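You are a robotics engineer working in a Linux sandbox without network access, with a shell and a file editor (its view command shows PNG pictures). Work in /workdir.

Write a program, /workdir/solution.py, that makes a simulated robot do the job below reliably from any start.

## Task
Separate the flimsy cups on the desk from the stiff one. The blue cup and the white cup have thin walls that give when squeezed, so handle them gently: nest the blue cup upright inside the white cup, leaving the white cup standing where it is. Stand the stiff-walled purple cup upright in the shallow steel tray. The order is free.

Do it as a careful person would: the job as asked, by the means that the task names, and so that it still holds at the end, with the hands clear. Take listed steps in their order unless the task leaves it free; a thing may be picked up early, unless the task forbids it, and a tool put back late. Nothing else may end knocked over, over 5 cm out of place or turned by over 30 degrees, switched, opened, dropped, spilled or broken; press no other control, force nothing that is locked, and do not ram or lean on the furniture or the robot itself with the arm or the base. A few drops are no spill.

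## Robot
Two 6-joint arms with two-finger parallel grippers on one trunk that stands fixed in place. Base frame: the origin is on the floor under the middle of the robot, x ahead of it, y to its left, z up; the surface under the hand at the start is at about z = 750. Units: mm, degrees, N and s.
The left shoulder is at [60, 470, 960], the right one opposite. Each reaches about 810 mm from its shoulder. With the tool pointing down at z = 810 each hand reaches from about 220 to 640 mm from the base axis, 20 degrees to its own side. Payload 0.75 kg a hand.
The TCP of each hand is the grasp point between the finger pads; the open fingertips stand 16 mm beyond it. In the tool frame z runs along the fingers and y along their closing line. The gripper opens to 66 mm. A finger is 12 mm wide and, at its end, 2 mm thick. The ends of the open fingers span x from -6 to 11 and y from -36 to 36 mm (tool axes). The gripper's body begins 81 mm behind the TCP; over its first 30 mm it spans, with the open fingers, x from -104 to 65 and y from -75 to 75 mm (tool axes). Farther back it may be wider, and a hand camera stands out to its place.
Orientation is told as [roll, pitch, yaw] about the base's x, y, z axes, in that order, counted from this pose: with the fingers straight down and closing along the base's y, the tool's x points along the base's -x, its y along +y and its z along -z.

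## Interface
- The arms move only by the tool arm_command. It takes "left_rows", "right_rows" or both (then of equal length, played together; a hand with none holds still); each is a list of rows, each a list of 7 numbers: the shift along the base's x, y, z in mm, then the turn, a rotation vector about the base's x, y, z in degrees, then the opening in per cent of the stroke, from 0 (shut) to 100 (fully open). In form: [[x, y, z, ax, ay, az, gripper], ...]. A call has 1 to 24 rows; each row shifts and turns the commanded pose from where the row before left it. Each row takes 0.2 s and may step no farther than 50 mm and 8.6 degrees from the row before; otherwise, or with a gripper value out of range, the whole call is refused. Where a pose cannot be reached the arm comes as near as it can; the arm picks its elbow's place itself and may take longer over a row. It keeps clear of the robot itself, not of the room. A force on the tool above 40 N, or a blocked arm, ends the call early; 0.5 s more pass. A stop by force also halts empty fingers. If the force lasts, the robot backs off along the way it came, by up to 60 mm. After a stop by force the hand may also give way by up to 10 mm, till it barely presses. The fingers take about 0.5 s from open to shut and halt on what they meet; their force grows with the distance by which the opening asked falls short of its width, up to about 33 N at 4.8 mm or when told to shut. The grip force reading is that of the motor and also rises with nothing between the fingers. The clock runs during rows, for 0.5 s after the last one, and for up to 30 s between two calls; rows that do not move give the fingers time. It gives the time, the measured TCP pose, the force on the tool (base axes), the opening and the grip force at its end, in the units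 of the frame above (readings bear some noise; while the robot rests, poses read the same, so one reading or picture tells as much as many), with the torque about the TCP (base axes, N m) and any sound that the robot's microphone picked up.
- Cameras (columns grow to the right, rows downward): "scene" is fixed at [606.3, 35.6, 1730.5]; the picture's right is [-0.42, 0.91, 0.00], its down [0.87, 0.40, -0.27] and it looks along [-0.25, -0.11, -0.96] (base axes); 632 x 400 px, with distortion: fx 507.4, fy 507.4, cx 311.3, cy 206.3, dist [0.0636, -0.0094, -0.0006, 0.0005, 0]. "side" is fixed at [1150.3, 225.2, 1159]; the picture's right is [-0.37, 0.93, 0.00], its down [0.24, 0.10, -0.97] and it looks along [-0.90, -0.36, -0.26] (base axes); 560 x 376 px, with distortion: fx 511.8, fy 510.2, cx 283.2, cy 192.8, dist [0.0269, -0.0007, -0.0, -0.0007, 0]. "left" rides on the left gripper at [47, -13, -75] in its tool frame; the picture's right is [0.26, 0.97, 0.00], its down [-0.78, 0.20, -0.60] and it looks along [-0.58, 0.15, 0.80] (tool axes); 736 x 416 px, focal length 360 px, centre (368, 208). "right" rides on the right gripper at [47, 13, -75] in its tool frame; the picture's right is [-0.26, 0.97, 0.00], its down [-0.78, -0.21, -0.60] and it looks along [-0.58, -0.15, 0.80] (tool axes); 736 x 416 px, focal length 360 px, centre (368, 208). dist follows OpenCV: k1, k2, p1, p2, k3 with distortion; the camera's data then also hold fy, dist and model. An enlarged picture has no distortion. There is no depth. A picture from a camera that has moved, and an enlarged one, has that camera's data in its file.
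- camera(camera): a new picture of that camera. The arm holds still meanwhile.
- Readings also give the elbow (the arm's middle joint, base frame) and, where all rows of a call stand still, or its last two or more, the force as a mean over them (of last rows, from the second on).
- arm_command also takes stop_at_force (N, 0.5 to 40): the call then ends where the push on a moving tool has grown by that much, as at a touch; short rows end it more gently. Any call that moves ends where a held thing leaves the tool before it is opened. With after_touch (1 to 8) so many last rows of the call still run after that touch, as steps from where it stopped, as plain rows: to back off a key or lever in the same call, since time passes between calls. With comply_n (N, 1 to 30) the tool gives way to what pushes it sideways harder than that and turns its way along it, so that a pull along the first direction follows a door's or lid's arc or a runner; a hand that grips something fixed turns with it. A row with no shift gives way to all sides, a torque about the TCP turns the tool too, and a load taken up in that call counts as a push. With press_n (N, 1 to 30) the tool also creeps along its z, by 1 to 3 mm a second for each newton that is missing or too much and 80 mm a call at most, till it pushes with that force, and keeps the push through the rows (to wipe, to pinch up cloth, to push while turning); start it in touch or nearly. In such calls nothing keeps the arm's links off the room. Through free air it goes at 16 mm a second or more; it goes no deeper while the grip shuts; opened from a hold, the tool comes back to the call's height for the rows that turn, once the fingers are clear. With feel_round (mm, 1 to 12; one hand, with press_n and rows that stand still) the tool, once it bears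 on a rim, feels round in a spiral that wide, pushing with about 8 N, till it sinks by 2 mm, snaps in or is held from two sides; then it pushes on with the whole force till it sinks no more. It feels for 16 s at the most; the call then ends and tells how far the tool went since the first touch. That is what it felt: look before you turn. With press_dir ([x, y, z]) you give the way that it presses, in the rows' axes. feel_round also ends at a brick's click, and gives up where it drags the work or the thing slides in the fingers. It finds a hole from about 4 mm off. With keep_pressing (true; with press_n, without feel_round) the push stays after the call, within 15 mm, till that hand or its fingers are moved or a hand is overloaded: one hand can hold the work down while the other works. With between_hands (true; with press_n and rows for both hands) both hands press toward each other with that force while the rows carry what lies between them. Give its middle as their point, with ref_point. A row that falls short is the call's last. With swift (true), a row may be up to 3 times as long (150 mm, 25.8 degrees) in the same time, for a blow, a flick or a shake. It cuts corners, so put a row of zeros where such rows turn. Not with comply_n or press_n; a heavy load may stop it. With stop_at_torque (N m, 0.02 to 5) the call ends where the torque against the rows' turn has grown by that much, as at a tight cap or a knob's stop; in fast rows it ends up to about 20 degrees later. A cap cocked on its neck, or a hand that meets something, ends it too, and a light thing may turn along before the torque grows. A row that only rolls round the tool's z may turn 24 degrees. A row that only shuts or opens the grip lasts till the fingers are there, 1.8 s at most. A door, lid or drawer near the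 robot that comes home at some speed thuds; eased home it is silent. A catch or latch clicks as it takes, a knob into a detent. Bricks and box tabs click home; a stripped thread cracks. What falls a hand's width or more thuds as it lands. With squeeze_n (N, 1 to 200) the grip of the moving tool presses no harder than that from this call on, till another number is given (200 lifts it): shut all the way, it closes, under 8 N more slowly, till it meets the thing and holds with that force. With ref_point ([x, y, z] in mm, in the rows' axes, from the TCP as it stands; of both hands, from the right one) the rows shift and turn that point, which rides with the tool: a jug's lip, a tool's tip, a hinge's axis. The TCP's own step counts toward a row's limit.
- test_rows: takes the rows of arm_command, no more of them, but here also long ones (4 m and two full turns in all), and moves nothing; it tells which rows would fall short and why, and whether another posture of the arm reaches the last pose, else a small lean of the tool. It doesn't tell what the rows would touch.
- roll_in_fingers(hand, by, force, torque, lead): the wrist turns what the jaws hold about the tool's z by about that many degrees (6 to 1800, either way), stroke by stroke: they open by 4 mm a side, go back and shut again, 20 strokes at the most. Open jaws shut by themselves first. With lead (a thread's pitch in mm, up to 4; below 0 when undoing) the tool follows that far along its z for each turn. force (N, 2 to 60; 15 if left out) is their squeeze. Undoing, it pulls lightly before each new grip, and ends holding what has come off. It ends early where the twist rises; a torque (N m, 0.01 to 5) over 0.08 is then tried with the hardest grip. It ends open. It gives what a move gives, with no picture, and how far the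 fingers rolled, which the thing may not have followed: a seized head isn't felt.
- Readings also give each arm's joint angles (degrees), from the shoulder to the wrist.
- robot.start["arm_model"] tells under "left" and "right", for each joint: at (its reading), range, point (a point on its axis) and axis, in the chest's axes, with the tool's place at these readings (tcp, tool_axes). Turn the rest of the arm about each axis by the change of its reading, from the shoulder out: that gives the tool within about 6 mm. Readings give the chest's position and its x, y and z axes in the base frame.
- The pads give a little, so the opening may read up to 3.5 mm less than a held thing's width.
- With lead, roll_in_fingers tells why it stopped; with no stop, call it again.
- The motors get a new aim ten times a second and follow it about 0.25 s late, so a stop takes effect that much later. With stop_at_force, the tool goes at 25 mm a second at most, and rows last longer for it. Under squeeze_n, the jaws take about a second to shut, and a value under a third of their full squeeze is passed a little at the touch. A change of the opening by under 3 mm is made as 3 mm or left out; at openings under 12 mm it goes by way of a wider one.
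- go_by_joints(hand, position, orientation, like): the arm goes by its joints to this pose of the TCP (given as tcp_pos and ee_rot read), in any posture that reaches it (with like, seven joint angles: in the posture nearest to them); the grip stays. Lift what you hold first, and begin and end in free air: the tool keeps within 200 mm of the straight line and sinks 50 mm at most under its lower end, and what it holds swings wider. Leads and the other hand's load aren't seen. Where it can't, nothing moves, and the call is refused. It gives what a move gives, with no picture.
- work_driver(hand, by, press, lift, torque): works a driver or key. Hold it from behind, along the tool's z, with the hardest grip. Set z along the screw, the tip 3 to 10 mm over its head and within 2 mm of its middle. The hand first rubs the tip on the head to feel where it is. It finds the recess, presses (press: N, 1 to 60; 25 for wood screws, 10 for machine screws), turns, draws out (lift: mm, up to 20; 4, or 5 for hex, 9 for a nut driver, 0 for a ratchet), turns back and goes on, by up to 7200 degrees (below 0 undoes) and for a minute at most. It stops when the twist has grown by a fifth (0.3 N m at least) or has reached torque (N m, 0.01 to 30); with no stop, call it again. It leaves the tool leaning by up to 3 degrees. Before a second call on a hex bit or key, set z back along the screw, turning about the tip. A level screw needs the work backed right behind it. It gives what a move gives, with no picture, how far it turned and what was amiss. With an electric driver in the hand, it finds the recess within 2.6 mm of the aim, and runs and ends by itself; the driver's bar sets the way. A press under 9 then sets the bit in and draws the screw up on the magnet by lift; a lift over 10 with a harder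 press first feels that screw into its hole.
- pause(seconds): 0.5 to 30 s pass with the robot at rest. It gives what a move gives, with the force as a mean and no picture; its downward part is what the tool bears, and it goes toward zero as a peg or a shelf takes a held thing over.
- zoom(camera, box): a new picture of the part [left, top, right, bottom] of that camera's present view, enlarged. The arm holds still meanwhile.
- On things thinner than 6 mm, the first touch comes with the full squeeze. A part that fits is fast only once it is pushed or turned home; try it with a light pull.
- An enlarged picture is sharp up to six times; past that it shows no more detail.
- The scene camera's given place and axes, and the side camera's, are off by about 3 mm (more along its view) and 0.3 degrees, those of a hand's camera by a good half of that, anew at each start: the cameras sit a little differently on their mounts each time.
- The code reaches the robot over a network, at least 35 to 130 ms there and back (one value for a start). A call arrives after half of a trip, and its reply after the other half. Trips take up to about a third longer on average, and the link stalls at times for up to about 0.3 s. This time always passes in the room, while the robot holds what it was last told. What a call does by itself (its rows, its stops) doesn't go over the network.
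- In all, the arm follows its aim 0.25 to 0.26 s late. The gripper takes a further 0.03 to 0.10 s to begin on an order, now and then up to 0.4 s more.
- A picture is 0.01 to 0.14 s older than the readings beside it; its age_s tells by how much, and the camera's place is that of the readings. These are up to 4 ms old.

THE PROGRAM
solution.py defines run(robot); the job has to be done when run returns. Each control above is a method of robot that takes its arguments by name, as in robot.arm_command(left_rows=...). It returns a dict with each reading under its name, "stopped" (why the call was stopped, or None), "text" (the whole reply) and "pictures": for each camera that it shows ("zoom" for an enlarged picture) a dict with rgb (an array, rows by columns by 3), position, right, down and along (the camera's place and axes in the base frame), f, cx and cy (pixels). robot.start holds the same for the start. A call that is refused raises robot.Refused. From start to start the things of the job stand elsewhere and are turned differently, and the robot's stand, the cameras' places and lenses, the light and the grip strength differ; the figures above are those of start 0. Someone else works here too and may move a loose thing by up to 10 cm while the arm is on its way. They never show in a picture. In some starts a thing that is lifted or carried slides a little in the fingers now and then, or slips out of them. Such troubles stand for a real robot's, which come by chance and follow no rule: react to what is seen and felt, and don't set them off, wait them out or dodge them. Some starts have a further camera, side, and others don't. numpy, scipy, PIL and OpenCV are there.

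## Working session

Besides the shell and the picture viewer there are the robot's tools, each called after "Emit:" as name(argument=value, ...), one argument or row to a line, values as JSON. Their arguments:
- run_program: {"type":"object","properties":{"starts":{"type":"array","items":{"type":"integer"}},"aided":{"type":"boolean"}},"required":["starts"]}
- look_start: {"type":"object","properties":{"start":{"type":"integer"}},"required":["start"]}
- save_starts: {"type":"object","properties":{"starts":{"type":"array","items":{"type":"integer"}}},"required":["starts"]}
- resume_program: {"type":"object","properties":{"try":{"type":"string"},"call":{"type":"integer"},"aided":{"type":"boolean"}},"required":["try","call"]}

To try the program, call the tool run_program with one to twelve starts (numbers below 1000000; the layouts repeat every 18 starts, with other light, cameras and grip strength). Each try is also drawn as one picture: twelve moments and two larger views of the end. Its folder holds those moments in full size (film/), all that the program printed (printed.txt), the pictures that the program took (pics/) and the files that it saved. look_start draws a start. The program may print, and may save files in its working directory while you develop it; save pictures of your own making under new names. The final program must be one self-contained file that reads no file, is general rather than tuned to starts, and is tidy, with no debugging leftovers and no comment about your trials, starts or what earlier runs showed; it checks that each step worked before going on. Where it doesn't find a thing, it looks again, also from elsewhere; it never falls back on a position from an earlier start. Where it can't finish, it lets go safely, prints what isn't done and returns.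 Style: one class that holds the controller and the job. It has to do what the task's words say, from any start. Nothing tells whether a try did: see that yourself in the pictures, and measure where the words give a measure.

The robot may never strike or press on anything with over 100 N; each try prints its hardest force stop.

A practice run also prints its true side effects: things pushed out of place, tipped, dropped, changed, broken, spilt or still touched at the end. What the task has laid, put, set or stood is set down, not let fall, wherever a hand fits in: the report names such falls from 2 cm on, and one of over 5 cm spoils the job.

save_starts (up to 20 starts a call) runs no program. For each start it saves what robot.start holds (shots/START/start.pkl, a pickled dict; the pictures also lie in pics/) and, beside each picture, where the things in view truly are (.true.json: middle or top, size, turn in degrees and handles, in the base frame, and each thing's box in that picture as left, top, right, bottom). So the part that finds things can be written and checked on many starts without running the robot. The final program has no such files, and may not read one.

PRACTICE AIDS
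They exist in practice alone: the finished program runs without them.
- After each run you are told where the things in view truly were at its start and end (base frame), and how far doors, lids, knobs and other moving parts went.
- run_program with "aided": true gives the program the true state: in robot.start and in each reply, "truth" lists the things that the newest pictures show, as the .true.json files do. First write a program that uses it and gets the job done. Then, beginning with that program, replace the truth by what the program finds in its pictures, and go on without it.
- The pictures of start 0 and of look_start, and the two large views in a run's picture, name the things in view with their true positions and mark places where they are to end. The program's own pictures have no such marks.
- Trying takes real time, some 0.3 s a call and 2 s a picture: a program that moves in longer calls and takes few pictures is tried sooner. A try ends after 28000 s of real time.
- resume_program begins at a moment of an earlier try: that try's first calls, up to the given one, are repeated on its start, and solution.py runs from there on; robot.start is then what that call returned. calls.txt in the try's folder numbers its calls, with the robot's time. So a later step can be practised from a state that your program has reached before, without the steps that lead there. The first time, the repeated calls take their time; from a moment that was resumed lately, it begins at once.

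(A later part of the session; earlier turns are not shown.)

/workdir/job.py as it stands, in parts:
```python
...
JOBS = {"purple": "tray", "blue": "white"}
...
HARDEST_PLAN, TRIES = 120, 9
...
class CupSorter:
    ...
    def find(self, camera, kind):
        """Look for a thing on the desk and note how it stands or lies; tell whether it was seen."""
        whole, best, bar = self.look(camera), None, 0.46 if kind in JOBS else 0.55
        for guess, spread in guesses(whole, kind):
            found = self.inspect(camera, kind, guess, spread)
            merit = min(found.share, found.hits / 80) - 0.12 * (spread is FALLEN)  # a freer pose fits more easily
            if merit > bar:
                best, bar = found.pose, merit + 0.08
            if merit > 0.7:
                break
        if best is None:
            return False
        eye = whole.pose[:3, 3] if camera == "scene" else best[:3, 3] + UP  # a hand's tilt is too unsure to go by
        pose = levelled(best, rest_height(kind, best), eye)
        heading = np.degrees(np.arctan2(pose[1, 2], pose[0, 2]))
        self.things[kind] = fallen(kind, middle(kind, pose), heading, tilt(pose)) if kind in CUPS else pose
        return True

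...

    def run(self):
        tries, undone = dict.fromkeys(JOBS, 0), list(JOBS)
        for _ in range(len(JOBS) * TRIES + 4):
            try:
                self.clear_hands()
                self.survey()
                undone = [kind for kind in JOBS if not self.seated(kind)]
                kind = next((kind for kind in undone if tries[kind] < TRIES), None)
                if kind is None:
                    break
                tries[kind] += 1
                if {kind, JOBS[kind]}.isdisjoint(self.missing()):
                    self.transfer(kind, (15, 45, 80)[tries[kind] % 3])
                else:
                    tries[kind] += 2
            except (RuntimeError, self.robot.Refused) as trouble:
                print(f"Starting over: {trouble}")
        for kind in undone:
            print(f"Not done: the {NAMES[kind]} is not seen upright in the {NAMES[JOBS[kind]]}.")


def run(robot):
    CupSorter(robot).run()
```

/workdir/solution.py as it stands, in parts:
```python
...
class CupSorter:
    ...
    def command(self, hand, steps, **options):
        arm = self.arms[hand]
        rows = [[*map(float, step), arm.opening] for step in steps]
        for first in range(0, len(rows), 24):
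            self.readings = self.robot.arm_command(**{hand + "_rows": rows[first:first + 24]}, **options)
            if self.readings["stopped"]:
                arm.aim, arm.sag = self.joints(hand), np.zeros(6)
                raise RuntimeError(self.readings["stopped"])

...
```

View /workdir/runs/039_start1001/film.png

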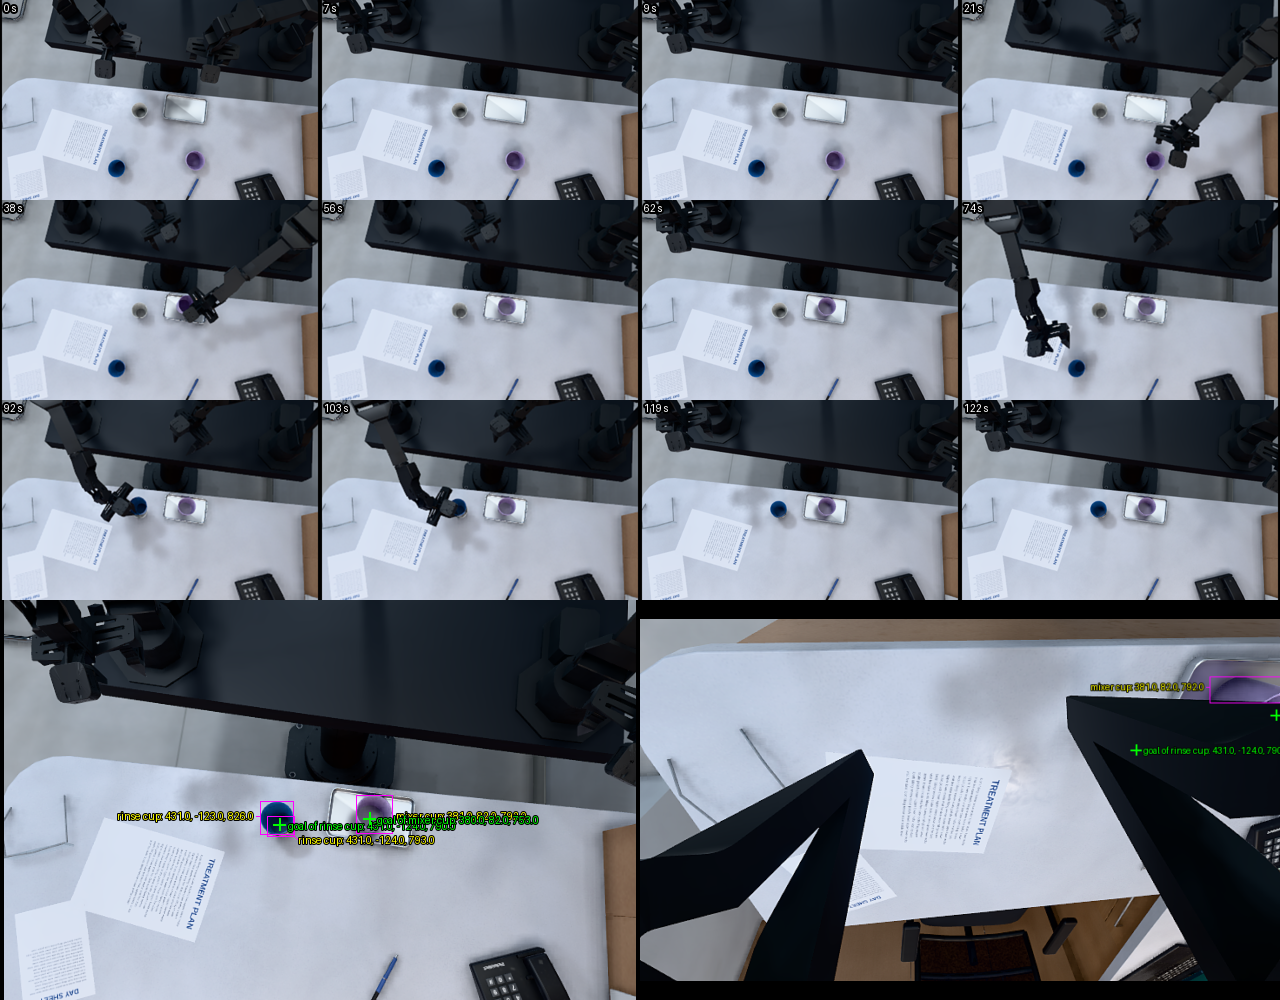

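```bash
cd /workdir; sed -n '60,143p' runs/040_start1007/calls.txt | cut -c1-60 | awk '{printf "%s | ", $0} END{print ""}' | sed 's/arm_command/A/g; s/  */ /g' | cut -c1-3500
```

```text
60 67.5 s zoom | 61 68.0 s camera | 62 68.2 s zoom | 63 68.8 s zoom | 64 69.3 s zoom | 65 69.7 s zoom | 66 70.7 s zoom | 67 71.3 s zoom | 68 71.8 s zoom | 69 72.4 s zoom | 70 72.8 s zoom | 71 73.5 s zoom | 72 74.1 s zoom | 73 75.1 s zoom | 74 75.7 s zoom | 75 76.2 s zoom | 76 76.8 s zoom | 77 77.3 s zoom | 78 77.9 s zoom | 79 78.4 s zoom | 80 83.8 s A | 81 83.9 s zoom | 82 84.4 s zoom | 83 85.0 s zoom | 84 85.4 s zoom | 85 88.7 s A | 86 90.1 s A | 87 90.2 s zoom | 88 91.8 s A | 89 92.0 s zoom | 90 93.8 s A | 91 93.9 s zoom | 92 96.1 s A | 93 99.2 s A | 94 101.8 s A | 95 104.8 s A | 96 104.9 s zoom | 97 105.3 s zoom | 98 105.9 s zoom | 99 107.3 s A | 100 108.7 s A | 101 108.8 s zoom | 102 109.5 s zoom | 103 111.2 s A | 104 111.3 s zoom | 105 111.9 s zoom | 106 113.7 s A | 107 113.8 s zoom | 108 114.2 s zoom | 109 114.6 s zoom | 110 116.7 s A | 111 117.9 s A | 112 119.1 s A | 113 120.5 s A | 114 121.9 s A | 115 123.5 s A | 116 124.8 s A | 117 129.2 s A | 118 134.2 s A | 119 134.3 s camera | 120 134.5 s zoom | 121 134.8 s zoom | 122 135.1 s zoom | 123 135.4 s zoom | 124 135.6 s zoom | 125 136.0 s camera | 126 136.6 s zoom | 127 136.8 s camera | 128 137.0 s zoom | 129 137.5 s zoom | 130 137.9 s zoom | 131 138.8 s zoom | 132 139.3 s zoom | 133 139.7 s zoom | 134 140.2 s zoom | 135 140.7 s zoom | 136 141.2 s zoom | 137 141.8 s zoom | 138 142.6 s zoom | 139 143.1 s zoom | 140 143.7 s zoom | 141 144.2 s zoom | 142 144.7 s zoom | 143 145.2 s zoom | 
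```

View /workdir/runs/040_start1007/film.png

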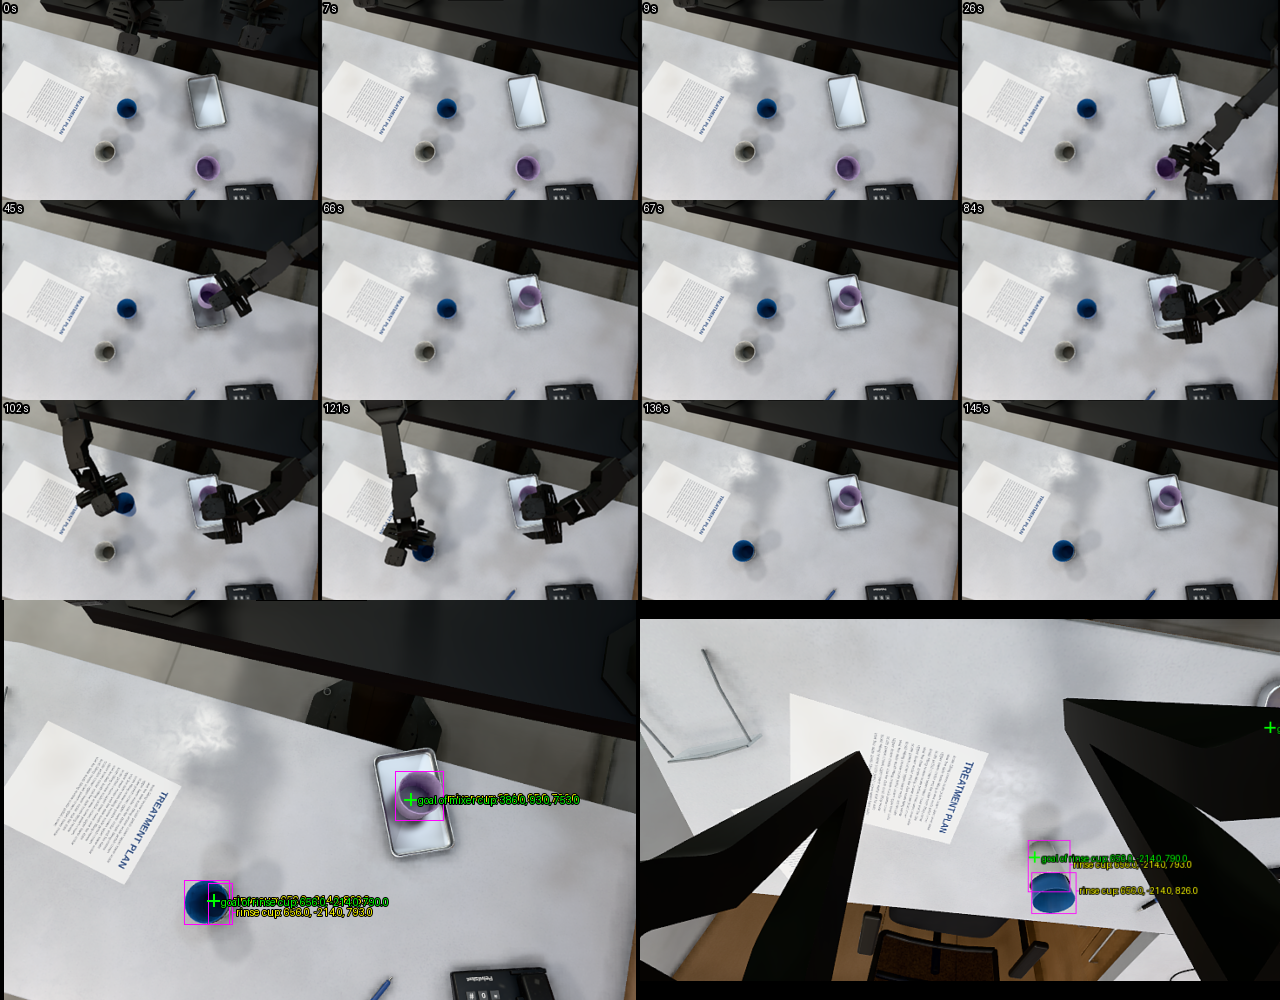

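Emit:
run_program(
  starts=[2022,2023,2024,2025,2026,2027,2028,2029,2030,2031,2032,2033],
)

```text
start 2022: the program ran to its end; ended at 124 s after 107 calls; force stops 0; side effects: none; picture: runs/041_start2022/film.png
truly, at the start (base frame, mm): rinse cup middle [673.0, -156.0, 793.0], turned 163.0 degrees; rinse cup middle [519.0, -176.0, 793.0], turned -83.0 degrees; mixer cup middle [514.0, 263.0, 788.0], turned -102.0 degrees; instrument tray top [357.0, 90.0, 753.0], turned -76.0 degrees; instrument tray middle [357.0, 90.0, 759.0], turned -76.0 degrees; safety glasses middle [531.0, -721.0, 770.0], turned 114.0 degrees; desk phone zero key middle [684.0, 347.0, 781.0], slid to -0.0 (shut 0.0, open 2.0); desk phone nine key middle [709.0, 337.0, 786.0], slid to -0.0 (shut 0.0, open 2.0); handset middle [687.0, 440.0, 808.0], turned -66.0 degrees; pen middle [739.0, 127.0, 755.0], turned -21.0 degrees
truly, at the end (base frame, mm): rinse cup middle [520.0, -176.0, 826.0], turned -157.0 degrees; rinse cup middle [519.0, -176.0, 793.0], turned -83.0 degrees; mixer cup middle [365.0, 90.0, 792.0], turned -129.0 degrees; instrument tray top [357.0, 90.0, 753.0], turned -76.0 degrees; sweet jar middle [595.0, 636.0, 936.0], turned -86.0 degrees
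truly, parts that move: desk phone zero key slides from 0 (shut) to 2 (open) mm: -0 at the start, -0 to -0 on the way, -0 at the end; desk phone nine key slides from 0 (shut) to 2 (open) mm: -0 at the start, -0 to -0 on the way, -0 at the end

start 2023: the program ran to its end; ended at 114 s after 101 calls; force stops 0; side effects: none; picture: runs/041_start2023/film.png
truly, at the start (base frame, mm): rinse cup middle [445.0, -240.0, 793.0], turned -2.0 degrees; rinse cup middle [626.0, -52.0, 793.0], turned -147.0 degrees; mixer cup middle [561.0, 153.0, 788.0], turned -143.0 degrees; instrument tray top [361.0, 49.0, 753.0], turned 165.0 degrees; instrument tray middle [361.0, 49.0, 759.0], turned 165.0 degrees
truly, at the end (base frame, mm): rinse cup middle [626.0, -52.0, 826.0], turned -68.0 degrees; rinse cup middle [626.0, -52.0, 793.0], turned -147.0 degrees; mixer cup middle [361.0, 50.0, 792.0], turned 173.0 degrees; instrument tray top [361.0, 49.0, 753.0], turned 165.0 degrees
truly, parts that move: desk phone zero key slides from 0 (shut) to 2 (open) mm: -0 at the start, -0 to -0 on the way, -0 at the end; desk phone nine key slides from 0 (shut) to 2 (open) mm: -0 at the start, -0 to -0 on the way, -0 at the end; cove light switch turns from -9 (shut) to 9 (open) degrees: 9 at the start, 9 to 9 on the way, 9 at the end; wall spot switch turns from -9 (shut) to 9 (open) degrees: 9 at the start, 9 to 9 on the way, 9 at the end

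start 2024: the program ran to its end; ended at 118 s after 104 calls; force stops 0; side effects: none; picture: runs/041_start2024/film.png
truly, at the start (base frame, mm): rinse cup middle [451.0, -209.0, 793.0], turned -42.0 degrees; rinse cup middle [675.0, -163.0, 793.0], turned -95.0 degrees; mixer cup middle [561.0, 223.0, 788.0], turned -28.0 degrees; instrument tray top [512.0, 79.0, 753.0], turned 179.0 degrees; instrument tray middle [512.0, 79.0, 759.0], turned 179.0 degrees
truly, at the end (base frame, mm): rinse cup middle [678.0, -164.0, 827.0], turned -145.0 degrees; rinse cup middle [678.0, -164.0, 793.0], turned -97.0 degrees; mixer cup middle [514.0, 79.0, 792.0], turned 6.0 degrees; instrument tray top [512.0, 79.0, 753.0], turned 179.0 degrees
truly, parts that move: desk phone zero key slides from 0 (shut) to 2 (open) mm: -0 at the start, -0 to -0 on the way, -0 at the end; desk phone nine key slides from 0 (shut) to 2 (open) mm: -0 at the start, -0 to -0 on the way, -0 at the end; cove light switch turns from -9 (shut) to 9 (open) degrees: 9 at the start, 9 to 9 on the way, 9 at the end; wall spot switch turns from -9 (shut) to 9 (open) degrees: 9 at the start, 9 to 9 on the way, 9 at the end

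start 2025: the program ran to its end; ended at 106 s after 104 calls; force stops 0; side effects: none; picture: runs/041_start2025/film.png
truly, at the start (base frame, mm): rinse cup middle [560.0, 18.0, 793.0], turned 7.0 degrees; rinse cup middle [576.0, 162.0, 793.0], turned 3.0 degrees; mixer cup middle [412.0, 391.0, 788.0], turned -175.0 degrees; instrument tray top [351.0, 142.0, 753.0], turned 85.0 degrees; safety glasses middle [508.0, -632.0, 770.0], turned 113.0 degrees; instrument tray middle [351.0, 142.0, 759.0], turned 85.0 degrees; treatment plan sheet middle [587.0, -363.0, 750.0], its own corners [[464.0, -497.0, 750.0], [673.0, -523.0, 751.0], [709.0, -229.0, 751.0], [501.0, -203.0, 750.0]], 100% lying open
truly, at the end (base frame, mm): rinse cup middle [575.0, 161.0, 826.0], turned -2.0 degrees; rinse cup middle [575.0, 161.0, 793.0], turned 3.0 degrees; mixer cup middle [350.0, 140.0, 792.0], turned 153.0 degrees; instrument tray top [351.0, 142.0, 753.0], turned 85.0 degrees; instrument tray middle [351.0, 142.0, 759.0], turned 85.0 degrees
truly, parts that move: desk phone zero key slides from 0 (shut) to 2 (open) mm: -0 at the start, -0 to -0 on the way, -0 at the end; desk phone nine key slides from 0 (shut) to 2 (open) mm: -0 at the start, -0 to -0 on the way, -0 at the end; cove light switch turns from -9 (shut) to 9 (open) degrees: 9 at the start, 9 to 9 on the way, 9 at the end; wall spot switch turns from -9 (shut) to 9 (open) degrees: 9 at the start, 9 to 9 on the way, 9 at the end

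start 2026: the program ran to its end; ended at 127 s after 137 calls; force stops 0; side effects: none; picture: runs/041_start2026/film.png
truly, at the start (base frame, mm): rinse cup middle [599.0, -180.0, 793.0], turned -79.0 degrees; rinse cup middle [611.0, -73.0, 793.0], turned 109.0 degrees; mixer cup middle [571.0, 81.0, 788.0], turned 33.0 degrees; instrument tray top [413.0, -37.0, 753.0], turned 106.0 degrees; instrument tray middle [413.0, -37.0, 759.0], turned 106.0 degrees
truly, at the end (base frame, mm): rinse cup middle [611.0, -73.0, 826.0], turned -101.0 degrees; rinse cup middle [611.0, -73.0, 793.0], turned 109.0 degrees; mixer cup middle [414.0, -39.0, 792.0], turned 18.0 degrees; instrument tray top [413.0, -37.0, 753.0], turned 106.0 degrees
truly, parts that move: desk phone zero key slides from 0 (shut) to 2 (open) mm: -0 at the start, -0 to -0 on the way, -0 at the end; desk phone nine key slides from 0 (shut) to 2 (open) mm: -0 at the start, -0 to -0 on the way, -0 at the end

start 2027: the program ran to its end; ended at 123 s after 125 calls; force stops 0; side effects: none; picture: runs/041_start2027/film.png
truly, at the start (base frame, mm): rinse cup middle [684.0, -175.0, 793.0], turned -109.0 degrees; rinse cup middle [431.0, -122.0, 793.0], turned 157.0 degrees; mixer cup middle [606.0, 145.0, 788.0], turned -47.0 degrees; instrument tray top [380.0, 82.0, 753.0], turned -90.0 degrees; instrument tray middle [380.0, 82.0, 759.0], turned -90.0 degrees
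truly, at the end (base frame, mm): rinse cup middle [433.0, -122.0, 826.0], turned -60.0 degrees; rinse cup middle [433.0, -122.0, 793.0], turned 157.0 degrees; mixer cup middle [382.0, 81.0, 792.0], turned -84.0 degrees; instrument tray top [380.0, 82.0, 753.0], turned -90.0 degrees
truly, parts that move: desk phone zero key slides from 0 (shut) to 2 (open) mm: -0 at the start, -0 to -0 on the way, -0 at the end; desk phone nine key slides from 0 (shut) to 2 (open) mm: -0 at the start, -0 to -0 on the way, -0 at the end

start 2028: the program ran to its end; ended at 182 s after 164 calls; force stops 0; side effects: none; picture: runs/041_start2028/film.png
truly, at the start (base frame, mm): rinse cup middle [628.0, -115.0, 793.0], turned 119.0 degrees; rinse cup middle [670.0, 122.0, 793.0], turned -122.0 degrees; mixer cup middle [621.0, 321.0, 788.0], turned -64.0 degrees; instrument tray top [433.0, 270.0, 753.0], turned -105.0 degrees; safety glasses middle [491.0, -703.0, 770.0], turned 107.0 degrees; instrument tray middle [433.0, 270.0, 759.0], turned -105.0 degrees; treatment plan sheet middle [597.0, -443.0, 750.0], its own corners [[461.0, -564.0, 750.0], [666.0, -611.0, 751.0], [732.0, -321.0, 751.0], [527.0, -275.0, 750.0]], 100% lying open
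truly, at the end (base frame, mm): rinse cup middle [669.0, 122.0, 826.0], turned 103.0 degrees; rinse cup middle [669.0, 122.0, 793.0], turned -121.0 degrees; mixer cup middle [434.0, 269.0, 792.0], turned -77.0 degrees; instrument tray top [433.0, 270.0, 753.0], turned -105.0 degrees; instrument tray middle [433.0, 270.0, 759.0], turned -105.0 degrees
truly, parts that move: desk phone zero key slides from 0 (shut) to 2 (open) mm: -0 at the start, -0 to -0 on the way, -0 at the end; desk phone nine key slides from 0 (shut) to 2 (open) mm: -0 at the start, -0 to -0 on the way, -0 at the end; cove light switch turns from -9 (shut) to 9 (open) degrees: 9 at the start, 9 to 9 on the way, 9 at the end; wall spot switch turns from -9 (shut) to 9 (open) degrees: 9 at the start, 9 to 9 on the way, 9 at the end; shelf light switch turns from -9 (shut) to 9 (open) degrees: 9 at the start, 9 to 9 on the way, 9 at the end

start 2029: the program ran to its end; ended at 120 s after 105 calls; force stops 0; side effects: none; picture: runs/041_start2029/film.png
truly, at the start (base frame, mm): rinse cup middle [500.0, -169.0, 793.0], turned -109.0 degrees; rinse cup middle [616.0, -199.0, 793.0], turned 80.0 degrees; mixer cup middle [645.0, 230.0, 788.0], turned -127.0 degrees; instrument tray top [452.0, 71.0, 753.0], turned 109.0 degrees; instrument tray middle [452.0, 71.0, 759.0], turned 109.0 degrees
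truly, at the end (base frame, mm): rinse cup middle [616.0, -199.0, 826.0], turned -128.0 degrees; rinse cup middle [616.0, -199.0, 793.0], turned 80.0 degrees; mixer cup middle [452.0, 71.0, 792.0], turned -151.0 degrees; instrument tray top [452.0, 71.0, 753.0], turned 109.0 degrees
truly, parts that move: desk phone zero key slides from 0 (shut) to 2 (open) mm: -0 at the start, -0 to -0 on the way, -0 at the end; desk phone nine key slides from 0 (shut) to 2 (open) mm: -0 at the start, -0 to -0 on the way, -0 at the end; cove light switch turns from -9 (shut) to 9 (open) degrees: 9 at the start, 9 to 9 on the way, 9 at the end

start 2030: the program ran to its end; ended at 120 s after 113 calls; force stops 0; side effects: none; picture: runs/041_start2030/film.png
truly, at the start (base frame, mm): rinse cup middle [628.0, -171.0, 793.0], turned -115.0 degrees; rinse cup middle [521.0, -154.0, 793.0], turned -114.0 degrees; mixer cup middle [411.0, 229.0, 788.0], turned -114.0 degrees; instrument tray top [383.0, -8.0, 753.0], turned -88.0 degrees; safety glasses middle [450.0, -736.0, 770.0], turned 107.0 degrees; instrument tray middle [383.0, -8.0, 759.0], turned -88.0 degrees
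truly, at the end (base frame, mm): rinse cup middle [524.0, -155.0, 826.0], turned -96.0 degrees; rinse cup middle [524.0, -155.0, 793.0], turned -107.0 degrees; mixer cup middle [385.0, -7.0, 792.0], turned -113.0 degrees; instrument tray top [383.0, -8.0, 753.0], turned -88.0 degrees
truly, parts that move: desk phone zero key slides from 0 (shut) to 2 (open) mm: -0 at the start, -0 to -0 on the way, -0 at the end; desk phone nine key slides from 0 (shut) to 2 (open) mm: -0 at the start, -0 to -0 on the way, -0 at the end; cove light switch turns from -9 (shut) to 9 (open) degrees: 9 at the start, 9 to 9 on the way, 9 at the end

start 2031: the program ran to its end; ended at 120 s after 115 calls; force stops 0; side effects: none; picture: runs/041_start2031/film.png
truly, at the start (base frame, mm): rinse cup middle [616.0, -134.0, 793.0], turned -177.0 degrees; rinse cup middle [608.0, -30.0, 793.0], turned -64.0 degrees; mixer cup middle [598.0, 145.0, 788.0], turned -90.0 degrees; instrument tray top [422.0, 87.0, 753.0], turned -142.0 degrees; instrument tray middle [422.0, 87.0, 759.0], turned -142.0 degrees; treatment plan sheet middle [583.0, -422.0, 750.0], its own corners [[455.0, -551.0, 750.0], [663.0, -585.0, 751.0], [711.0, -293.0, 751.0], [504.0, -258.0, 750.0]], 100% lying open
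truly, at the end (base frame, mm): rinse cup middle [610.0, -31.0, 826.0], turned 152.0 degrees; rinse cup middle [611.0, -31.0, 793.0], turned -63.0 degrees; mixer cup middle [417.0, 84.0, 792.0], turned -120.0 degrees; instrument tray top [422.0, 87.0, 753.0], turned -142.0 degrees
truly, parts that move: desk phone zero key slides from 0 (shut) to 2 (open) mm: -0 at the start, -0 to -0 on the way, -0 at the end; desk phone nine key slides from 0 (shut) to 2 (open) mm: -0 at the start, -0 to -0 on the way, -0 at the end; cove light switch turns from -9 (shut) to 9 (open) degrees: 9 at the start, 9 to 9 on the way, 9 at the end

start 2032: the program ran to its end; ended at 133 s after 135 calls; force stops 0; side effects: none; picture: runs/041_start2032/film.png
truly, at the start (base frame, mm): rinse cup middle [436.0, -236.0, 793.0], turned 135.0 degrees; rinse cup middle [651.0, -111.0, 793.0], turned 48.0 degrees; mixer cup middle [574.0, 147.0, 788.0], turned 25.0 degrees; instrument tray top [380.0, -66.0, 753.0], turned 88.0 degrees; instrument tray middle [380.0, -66.0, 759.0], turned 88.0 degrees
truly, at the end (base frame, mm): rinse cup middle [652.0, -112.0, 825.0], turned 57.0 degrees; rinse cup middle [652.0, -112.0, 793.0], turned 48.0 degrees; mixer cup middle [379.0, -67.0, 792.0], turned 13.0 degrees; instrument tray top [380.0, -66.0, 753.0], turned 88.0 degrees
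truly, parts that move: desk phone zero key slides from 0 (shut) to 2 (open) mm: -0 at the start, -0 to -0 on the way, -0 at the end; desk phone nine key slides from 0 (shut) to 2 (open) mm: -0 at the start, -0 to -0 on the way, -0 at the end

start 2033: the program ran to its end; ended at 126 s after 120 calls; force stops 0; side effects: none; picture: runs/041_start2033/film.png
truly, at the start (base frame, mm): rinse cup middle [497.0, -181.0, 793.0], turned 129.0 degrees; rinse cup middle [657.0, -216.0, 793.0], turned 82.0 degrees; mixer cup middle [629.0, 135.0, 788.0], turned -155.0 degrees; instrument tray top [386.0, 93.0, 753.0], turned -157.0 degrees; instrument tray middle [386.0, 93.0, 759.0], turned -157.0 degrees
truly, at the end (base frame, mm): rinse cup middle [659.0, -217.0, 827.0], turned 96.0 degrees; rinse cup middle [659.0, -217.0, 793.0], turned 83.0 degrees; mixer cup middle [387.0, 93.0, 792.0], turned 143.0 degrees; instrument tray top [386.0, 93.0, 753.0], turned -157.0 degrees; sweet jar middle [643.0, 567.0, 936.0], turned -93.0 degrees
truly, parts that move: desk phone zero key slides from 0 (shut) to 2 (open) mm: -0 at the start, -0 to -0 on the way, -0 at the end; desk phone nine key slides from 0 (shut) to 2 (open) mm: -0 at the start, -0 to -0 on the way, -0 at the end; wall spot switch turns from -9 (shut) to 9 (open) degrees: 9 at the start, 9 to 9 on the way, 9 at the end; shelf light switch turns from -9 (shut) to 9 (open) degrees: 9 at the start, 9 to 9 on the way, 9 at the end
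```

```bash
cd /workdir && python - <<'E'
s=open('job.py').read()
def rep(a,b):
    global s
    assert s.count(a)==1,a
    s=s.replace(a,b)
rep('''None, 0.46 if kind in JOBS else 0.55
''','''None, 0.46 if kind in JOBS else 0.55
        sure = bar + 0.15
''')
rep("if merit > 0.7:","if merit > sure:")
rep('''    def run(self):
        tries, undone''','''    def run(self):
        """Survey and move cups in turn till both are seen in their places or the tries are used up."""
        tries, undone''')
rep("for _ in range(len(JOBS) * TRIES + 4):","for rounds_left in reversed(range(len(JOBS) * TRIES + 4)):")
rep("if kind is None:","if kind is None or not rounds_left:")
rep("tries[kind] += 2\n","tries[kind] += 2  # a search from all sides is worth repeating less often\n")
open('job.py','w').write(s)
E
awk 'length>120{print NR": "$0}' job.py; python -c "import job" && cp job.py solution.py && cp job.py job_v6.py; grep -n "#" job.py | cut -c1-150; tail -28 job.py
```

```text
19:CUPS = {  # radii of the rim's outer edge, of the light line on it and of the foot
24:PINCH = {"blue": 10, "purple": 20}  # N, on the two faces of the wall, which leaves the cup round
25:SQUEEZE = {"blue": 2.5, "purple": 10}  # N, across the whole cup
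26:TRAY = SimpleNamespace(length=196.0, width=116.0, height=18.0)  # inside its rim
29:SCALE_ERROR = {"blue": 0.005, "purple": 0.007, "white": 0.015, "tray": 0.015}  # of a distance judged by size
30:SEAT = {"desk": 0.0, "tray": 3.0, "white": 33.0}  # height above the desk of the foot of a cup that stands on or in each
31:MOUTH = {"desk": 15.0, "tray": 15.0, "white": 52.0}  # how far above its seat that foot has to be lined up
32:PLAY = {"desk": 12.0, "tray": 10.0, "white": 4.5}  # how far off the middle it may go in
36:SHELF = SimpleNamespace(front=195.0, top=843.0)  # the part of the trunk that bears the arms
44:DEAD_BAND = np.array([0.15, 1.15, 0.3, 0.25, 0.3, 0.2])  # degrees by which friction makes each joint trail its aim
46:READING_ERROR = np.array([5, 5, 3, 1.5, 1, 1.2, 3, 2.5, 2.5])  # spread of the arm's shift (mm) and joints (degrees)
47:READING_DRIFT = np.array([1, 1, 1, 0.2, 0.3, 0.3, 0.8, 0.5, 0.5])  # how much these change in a move
48:STANDING = np.array([8, 8, 4, 0.1, 0.1, 3])  # spread (mm, degrees) of a standing thing's pose round a guess
50:CROOKED = 15  # degrees of tilt from which a held cup is righted well above its place
55:# ---------------------------------------------------------------- geometry
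166:# ---------------------------------------------------------------- planning
262:# ---------------------------------------------------------------- vision
493:# ---------------------------------------------------------------- the robot and its job
507:    # ------------------------------------------------------------ moving
590:    # ------------------------------------------------------------ seeing
628:            merit = min(found.share, found.hits / 80) - 0.12 * (spread is FALLEN)  # a freer pose fits more easily
635:        eye = whole.pose[:3, 3] if camera == "scene" else best[:3, 3] + UP  # a hand's tilt is too unsure to go by
740:    # ------------------------------------------------------------ handling
767:            if norm(away) < 95:  # a cup that rises straight up would catch under this neighbour's rim
858:    # ------------------------------------------------------------ the job
952:                    tries[kind] += 2  # a search from all sides is worth repeating less often
        else:
            self.move(plan.hand, plan.end @ plan.grip, pace=10)
        self.let_go(plan)

    def run(self):
        """Survey and move cups in turn till both are seen in their places or the tries are used up."""
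        tries, undone = dict.fromkeys(JOBS, 0), list(JOBS)
        for rounds_left in reversed(range(len(JOBS) * TRIES + 4)):
            try:
                self.clear_hands()
                self.survey()
                undone = [kind for kind in JOBS if not self.seated(kind)]
                kind = next((kind for kind in undone if tries[kind] < TRIES), None)
                if kind is None or not rounds_left:
                    break
                tries[kind] += 1
                if {kind, JOBS[kind]}.isdisjoint(self.missing()):
                    self.transfer(kind, (15, 45, 80)[tries[kind] % 3])
                else:
                    tries[kind] += 2  # a search from all sides is worth repeating less often
            except (RuntimeError, self.robot.Refused) as trouble:
                print(f"Starting over: {trouble}")
        for kind in undone:
            print(f"Not done: the {NAMES[kind]} is not seen upright in the {NAMES[JOBS[kind]]}.")


def run(robot):
    CupSorter(robot).run()
```

Emit:
run_program(
  starts=[3601,5402,7203,9004,10805,12606,14407,16208,18009,19810,21611,23412],
)

```text
start 3601: the program ran to its end; ended at 112 s after 109 calls; force stops 0; side effects: none; picture: runs/042_start3601/film.png
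truly, at the start (base frame, mm): rinse cup middle [487.0, -184.0, 793.0], turned -101.0 degrees; rinse cup middle [503.0, -33.0, 793.0], turned 30.0 degrees; mixer cup middle [549.0, 83.0, 788.0], turned -4.0 degrees; instrument tray top [358.0, 65.0, 753.0], turned 95.0 degrees; instrument tray middle [358.0, 65.0, 759.0], turned 95.0 degrees
truly, at the end (base frame, mm): rinse cup middle [504.0, -33.0, 826.0], turned -111.0 degrees; rinse cup middle [504.0, -33.0, 793.0], turned 30.0 degrees; mixer cup middle [358.0, 64.0, 792.0], turned -26.0 degrees; instrument tray top [358.0, 65.0, 753.0], turned 95.0 degrees; sweet jar middle [622.0, 588.0, 936.0], turned -91.0 degrees
truly, parts that move: desk phone zero key slides from 0 (shut) to 2 (open) mm: -0 at the start, -0 to -0 on the way, -0 at the end; desk phone nine key slides from 0 (shut) to 2 (open) mm: -0 at the start, -0 to -0 on the way, -0 at the end; cove light switch turns from -9 (shut) to 9 (open) degrees: 9 at the start, 9 to 9 on the way, 9 at the end

start 5402: the program ran to its end; ended at 112 s after 106 calls; force stops 0; side effects: none; picture: runs/042_start5402/film.png
truly, at the start (base frame, mm): rinse cup middle [477.0, -280.0, 793.0], turned -115.0 degrees; rinse cup middle [566.0, -113.0, 793.0], turned 23.0 degrees; mixer cup middle [552.0, 179.0, 788.0], turned 161.0 degrees; instrument tray top [382.0, 37.0, 753.0], turned -88.0 degrees; instrument tray middle [382.0, 37.0, 759.0], turned -88.0 degrees
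truly, at the end (base frame, mm): rinse cup middle [566.0, -111.0, 826.0], turned -148.0 degrees; rinse cup middle [566.0, -111.0, 793.0], turned 24.0 degrees; mixer cup middle [381.0, 36.0, 792.0], turned 140.0 degrees; instrument tray top [382.0, 37.0, 753.0], turned -88.0 degrees
truly, parts that move: desk phone zero key slides from 0 (shut) to 2 (open) mm: -0 at the start, -0 to -0 on the way, -0 at the end; desk phone nine key slides from 0 (shut) to 2 (open) mm: -0 at the start, -0 to -0 on the way, -0 at the end; wall spot switch turns from -9 (shut) to 9 (open) degrees: 9 at the start, 9 to 9 on the way, 9 at the end

start 7203: the program ran to its end; ended at 107 s after 102 calls; force stops 0; side effects: none; picture: runs/042_start7203/film.png
truly, at the start (base frame, mm): rinse cup middle [446.0, -144.0, 793.0], turned 85.0 degrees; rinse cup middle [580.0, -59.0, 793.0], turned 80.0 degrees; mixer cup middle [559.0, 100.0, 788.0], turned -107.0 degrees; instrument tray top [357.0, 59.0, 753.0], turned 81.0 degrees; instrument tray middle [357.0, 59.0, 759.0], turned 81.0 degrees
truly, at the end (base frame, mm): rinse cup middle [582.0, -59.0, 825.0], turned 50.0 degrees; rinse cup middle [583.0, -59.0, 793.0], turned 82.0 degrees; mixer cup middle [356.0, 59.0, 792.0], turned -153.0 degrees; instrument tray top [357.0, 59.0, 753.0], turned 81.0 degrees
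truly, parts that move: desk phone zero key slides from 0 (shut) to 2 (open) mm: -0 at the start, -0 to -0 on the way, -0 at the end; desk phone nine key slides from 0 (shut) to 2 (open) mm: -0 at the start, -0 to -0 on the way, -0 at the end

start 9004: the program ran to its end; ended at 115 s after 107 calls; force stops 0; side effects: none; picture: runs/042_start9004/film.png
truly, at the start (base frame, mm): rinse cup middle [469.0, -115.0, 793.0], turned 21.0 degrees; rinse cup middle [631.0, 109.0, 793.0], turned 11.0 degrees; mixer cup middle [526.0, 254.0, 788.0], turned 159.0 degrees; instrument tray top [427.0, 76.0, 753.0], turned -84.0 degrees; instrument tray middle [427.0, 76.0, 759.0], turned -84.0 degrees
truly, at the end (base frame, mm): rinse cup middle [629.0, 109.0, 826.0], turned 34.0 degrees; rinse cup middle [629.0, 109.0, 793.0], turned 9.0 degrees; mixer cup middle [428.0, 75.0, 792.0], turned 133.0 degrees; instrument tray top [427.0, 76.0, 753.0], turned -84.0 degrees
truly, parts that move: desk phone zero key slides from 0 (shut) to 2 (open) mm: -0 at the start, -0 to -0 on the way, -0 at the end; desk phone nine key slides from 0 (shut) to 2 (open) mm: -0 at the start, -0 to -0 on the way, -0 at the end; cove light switch turns from -9 (shut) to 9 (open) degrees: 9 at the start, 9 to 9 on the way, 9 at the end; wall spot switch turns from -9 (shut) to 9 (open) degrees: 9 at the start, 9 to 9 on the way, 9 at the end

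start 10805: the program ran to its end; ended at 118 s after 111 calls; force stops 0; side effects: none; picture: runs/042_start10805/film.png
truly, at the start (base frame, mm): rinse cup middle [609.0, -150.0, 793.0], turned 35.0 degrees; rinse cup middle [716.0, -148.0, 793.0], turned -15.0 degrees; mixer cup middle [655.0, 247.0, 788.0], turned 6.0 degrees; instrument tray top [572.0, 7.0, 753.0], turned -21.0 degrees; instrument tray middle [572.0, 7.0, 759.0], turned -21.0 degrees
truly, at the end (base frame, mm): rinse cup middle [716.0, -148.0, 828.0], turned 75.0 degrees; rinse cup middle [716.0, -148.0, 793.0], turned -15.0 degrees; mixer cup middle [572.0, 6.0, 792.0], turned 27.0 degrees; instrument tray top [572.0, 7.0, 753.0], turned -21.0 degrees; sweet jar middle [571.0, 653.0, 936.0], turned -85.0 degrees
truly, parts that move: desk phone zero key slides from 0 (shut) to 2 (open) mm: -0 at the start, -0 to -0 on the way, -0 at the end; desk phone nine key slides from 0 (shut) to 2 (open) mm: -0 at the start, -0 to -0 on the way, -0 at the end; cove light switch turns from -9 (shut) to 9 (open) degrees: 9 at the start, 9 to 9 on the way, 9 at the end; wall spot switch turns from -9 (shut) to 9 (open) degrees: 9 at the start, 9 to 9 on the way, 9 at the end; shelf light switch turns from -9 (shut) to 9 (open) degrees: 9 at the start, 9 to 9 on the way, 9 at the end

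start 12606: the program ran to its end; ended at 116 s after 106 calls; force stops 0; side effects: none; picture: runs/042_start12606/film.png
truly, at the start (base frame, mm): rinse cup middle [673.0, -156.0, 793.0], turned 163.0 degrees; rinse cup middle [519.0, -176.0, 793.0], turned -83.0 degrees; mixer cup middle [514.0, 263.0, 788.0], turned -102.0 degrees; instrument tray top [357.0, 90.0, 753.0], turned -76.0 degrees; instrument tray middle [357.0, 90.0, 759.0], turned -76.0 degrees; safety glasses middle [531.0, -721.0, 770.0], turned 114.0 degrees
truly, at the end (base frame, mm): rinse cup middle [519.0, -175.0, 826.0], turned -157.0 degrees; rinse cup middle [518.0, -175.0, 793.0], turned -83.0 degrees; mixer cup middle [357.0, 89.0, 792.0], turned -123.0 degrees; instrument tray top [357.0, 90.0, 753.0], turned -76.0 degrees; sweet jar middle [595.0, 636.0, 936.0], turned -86.0 degrees
truly, parts that move: desk phone zero key slides from 0 (shut) to 2 (open) mm: -0 at the start, -0 to -0 on the way, -0 at the end; desk phone nine key slides from 0 (shut) to 2 (open) mm: -0 at the start, -0 to -0 on the way, -0 at the end; cove light switch turns from -9 (shut) to 9 (open) degrees: 9 at the start, 9 to 9 on the way, 9 at the end; wall spot switch turns from -9 (shut) to 9 (open) degrees: 9 at the start, 9 to 9 on the way, 9 at the end; shelf light switch turns from -9 (shut) to 9 (open) degrees: 9 at the start, 9 to 9 on the way, 9 at the end

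start 14407: the program ran to its end; ended at 113 s after 106 calls; force stops 0; side effects: none; picture: runs/042_start14407/film.png
truly, at the start (base frame, mm): rinse cup middle [445.0, -240.0, 793.0], turned -2.0 degrees; rinse cup middle [626.0, -52.0, 793.0], turned -147.0 degrees; mixer cup middle [561.0, 153.0, 788.0], turned -143.0 degrees; instrument tray top [361.0, 49.0, 753.0], turned 165.0 degrees; instrument tray middle [361.0, 49.0, 759.0], turned 165.0 degrees
truly, at the end (base frame, mm): rinse cup middle [626.0, -53.0, 826.0], turned -63.0 degrees; rinse cup middle [626.0, -53.0, 793.0], turned -145.0 degrees; mixer cup middle [360.0, 49.0, 792.0], turned -164.0 degrees; instrument tray top [361.0, 49.0, 753.0], turned 165.0 degrees; sweet jar middle [589.0, 624.0, 936.0], turned -88.0 degrees
truly, parts that move: desk phone zero key slides from 0 (shut) to 2 (open) mm: -0 at the start, -0 to -0 on the way, -0 at the end; desk phone nine key slides from 0 (shut) to 2 (open) mm: -0 at the start, -0 to -0 on the way, -0 at the end; cove light switch turns from -9 (shut) to 9 (open) degrees: 9 at the start, 9 to 9 on the way, 9 at the end; wall spot switch turns from -9 (shut) to 9 (open) degrees: 9 at the start, 9 to 9 on the way, 9 at the end

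start 16208: the program ran to its end; ended at 118 s after 111 calls; force stops 0; side effects: none; picture: runs/042_start16208/film.png
truly, at the start (base frame, mm): rinse cup middle [451.0, -209.0, 793.0], turned -42.0 degrees; rinse cup middle [675.0, -163.0, 793.0], turned -95.0 degrees; mixer cup middle [561.0, 223.0, 788.0], turned -28.0 degrees; instrument tray top [512.0, 79.0, 753.0], turned 179.0 degrees; instrument tray middle [512.0, 79.0, 759.0], turned 179.0 degrees
truly, at the end (base frame, mm): rinse cup middle [676.0, -165.0, 826.0], turned -146.0 degrees; rinse cup middle [676.0, -165.0, 793.0], turned -100.0 degrees; mixer cup middle [511.0, 79.0, 792.0], turned 13.0 degrees; instrument tray top [512.0, 79.0, 753.0], turned 179.0 degrees
truly, parts that move: desk phone zero key slides from 0 (shut) to 2 (open) mm: -0 at the start, -0 to -0 on the way, -0 at the end; desk phone nine key slides from 0 (shut) to 2 (open) mm: -0 at the start, -0 to -0 on the way, -0 at the end

start 18009: the program ran to its end; ended at 122 s after 111 calls; force stops 0; side effects: none; picture: runs/042_start18009/film.png
truly, at the start (base frame, mm): rinse cup middle [560.0, 18.0, 793.0], turned 7.0 degrees; rinse cup middle [576.0, 162.0, 793.0], turned 3.0 degrees; mixer cup middle [412.0, 391.0, 788.0], turned -175.0 degrees; instrument tray top [351.0, 142.0, 753.0], turned 85.0 degrees; safety glasses middle [508.0, -632.0, 770.0], turned 113.0 degrees; treatment plan sheet middle [587.0, -363.0, 750.0], its own corners [[464.0, -497.0, 750.0], [673.0, -523.0, 751.0], [709.0, -229.0, 751.0], [501.0, -203.0, 750.0]], 100% lying open; sweet jar middle [592.0, 724.0, 936.0], turned -87.0 degrees
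truly, at the end (base frame, mm): rinse cup middle [576.0, 162.0, 826.0], turned -8.0 degrees; rinse cup middle [576.0, 162.0, 793.0], turned 2.0 degrees; mixer cup middle [352.0, 140.0, 792.0], turned 150.0 degrees; instrument tray top [351.0, 142.0, 753.0], turned 85.0 degrees; instrument tray middle [351.0, 142.0, 759.0], turned 85.0 degrees
truly, parts that move: desk phone zero key slides from 0 (shut) to 2 (open) mm: -0 at the start, -0 to -0 on the way, -0 at the end; desk phone nine key slides from 0 (shut) to 2 (open) mm: -0 at the start, -0 to -0 on the way, -0 at the end; cove light switch turns from -9 (shut) to 9 (open) degrees: 9 at the start, 9 to 9 on the way, 9 at the end; wall spot switch turns from -9 (shut) to 9 (open) degrees: 9 at the start, 9 to 9 on the way, 9 at the end

start 19810: the program ran to its end; ended at 128 s after 117 calls; force stops 0; side effects: none; picture: runs/042_start19810/film.png
truly, at the start (base frame, mm): rinse cup middle [599.0, -180.0, 793.0], turned -79.0 degrees; rinse cup middle [611.0, -73.0, 793.0], turned 109.0 degrees; mixer cup middle [571.0, 81.0, 788.0], turned 33.0 degrees; instrument tray top [413.0, -37.0, 753.0], turned 106.0 degrees; instrument tray middle [413.0, -37.0, 759.0], turned 106.0 degrees
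truly, at the end (base frame, mm): rinse cup middle [612.0, -71.0, 826.0], turned -101.0 degrees; rinse cup middle [612.0, -71.0, 793.0], turned 107.0 degrees; mixer cup middle [416.0, -37.0, 792.0], turned 1.0 degrees; instrument tray top [413.0, -37.0, 753.0], turned 106.0 degrees
truly, parts that move: desk phone zero key slides from 0 (shut) to 2 (open) mm: -0 at the start, -0 to -0 on the way, -0 at the end; desk phone nine key slides from 0 (shut) to 2 (open) mm: -0 at the start, -0 to -0 on the way, -0 at the end

start 21611: the program ran to its end; ended at 178 s after 157 calls; force stops 1, the hardest at 40 N; side effects: none; picture: runs/042_start21611/film.png
truly, at the start (base frame, mm): rinse cup middle [684.0, -175.0, 793.0], turned -109.0 degrees; rinse cup middle [431.0, -122.0, 793.0], turned 157.0 degrees; mixer cup middle [606.0, 145.0, 788.0], turned -47.0 degrees; instrument tray top [380.0, 82.0, 753.0], turned -90.0 degrees; instrument tray middle [380.0, 82.0, 759.0], turned -90.0 degrees; safety glasses middle [511.0, -674.0, 770.0], turned 112.0 degrees
truly, at the end (base frame, mm): rinse cup middle [430.0, -121.0, 827.0], turned -74.0 degrees; rinse cup middle [430.0, -121.0, 793.0], turned 156.0 degrees; mixer cup middle [380.0, 82.0, 792.0], turned -82.0 degrees; instrument tray top [380.0, 82.0, 753.0], turned -90.0 degrees
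truly, parts that move: desk phone zero key slides from 0 (shut) to 2 (open) mm: -0 at the start, -0 to -0 on the way, -0 at the end; desk phone nine key slides from 0 (shut) to 2 (open) mm: -0 at the start, -0 to -0 on the way, -0 at the end
Starting over: stopped in row 3 (right hand): the force on the tool passed its limit at 40 N (the readings are from after the stop); the commanded pose is now the measured one

start 23412: the program ran to its end; ended at 181 s after 153 calls; force stops 0; side effects: none; picture: runs/042_start23412/film.png
truly, at the start (base frame, mm): rinse cup middle [628.0, -115.0, 793.0], turned 119.0 degrees; rinse cup middle [671.0, 122.0, 793.0], turned -122.0 degrees; mixer cup middle [621.0, 321.0, 788.0], turned -64.0 degrees; instrument tray top [433.0, 270.0, 753.0], turned -105.0 degrees; safety glasses middle [491.0, -703.0, 770.0], turned 107.0 degrees; instrument tray middle [433.0, 270.0, 759.0], turned -105.0 degrees; treatment plan sheet middle [597.0, -443.0, 750.0], its own corners [[461.0, -564.0, 750.0], [666.0, -611.0, 751.0], [732.0, -321.0, 751.0], [527.0, -275.0, 750.0]], 100% lying open
truly, at the end (base frame, mm): rinse cup middle [672.0, 123.0, 825.0], turned -135.0 degrees; rinse cup middle [672.0, 123.0, 793.0], turned -126.0 degrees; mixer cup middle [433.0, 269.0, 792.0], turned -72.0 degrees; instrument tray top [433.0, 270.0, 753.0], turned -105.0 degrees; instrument tray middle [433.0, 270.0, 759.0], turned -105.0 degrees
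truly, parts that move: desk phone zero key slides from 0 (shut) to 2 (open) mm: -0 at the start, -0 to -0 on the way, -0 at the end; desk phone nine key slides from 0 (shut) to 2 (open) mm: -0 at the start, -0 to -0 on the way, -0 at the end; cove light switch turns from -9 (shut) to 9 (open) degrees: 9 at the start, 9 to 9 on the way, 9 at the end; wall spot switch turns from -9 (shut) to 9 (open) degrees: 9 at the start, 9 to 9 on the way, 9 at the end; shelf light switch turns from -9 (shut) to 9 (open) degrees: 9 at the start, 9 to 9 on the way, 9 at the end
```

```bash
cd /workdir; cp dev.py solution.py; grep -n -i "stop" runs/042_start21611/calls.txt | cut -c1-200
```

```text
(no output)
```

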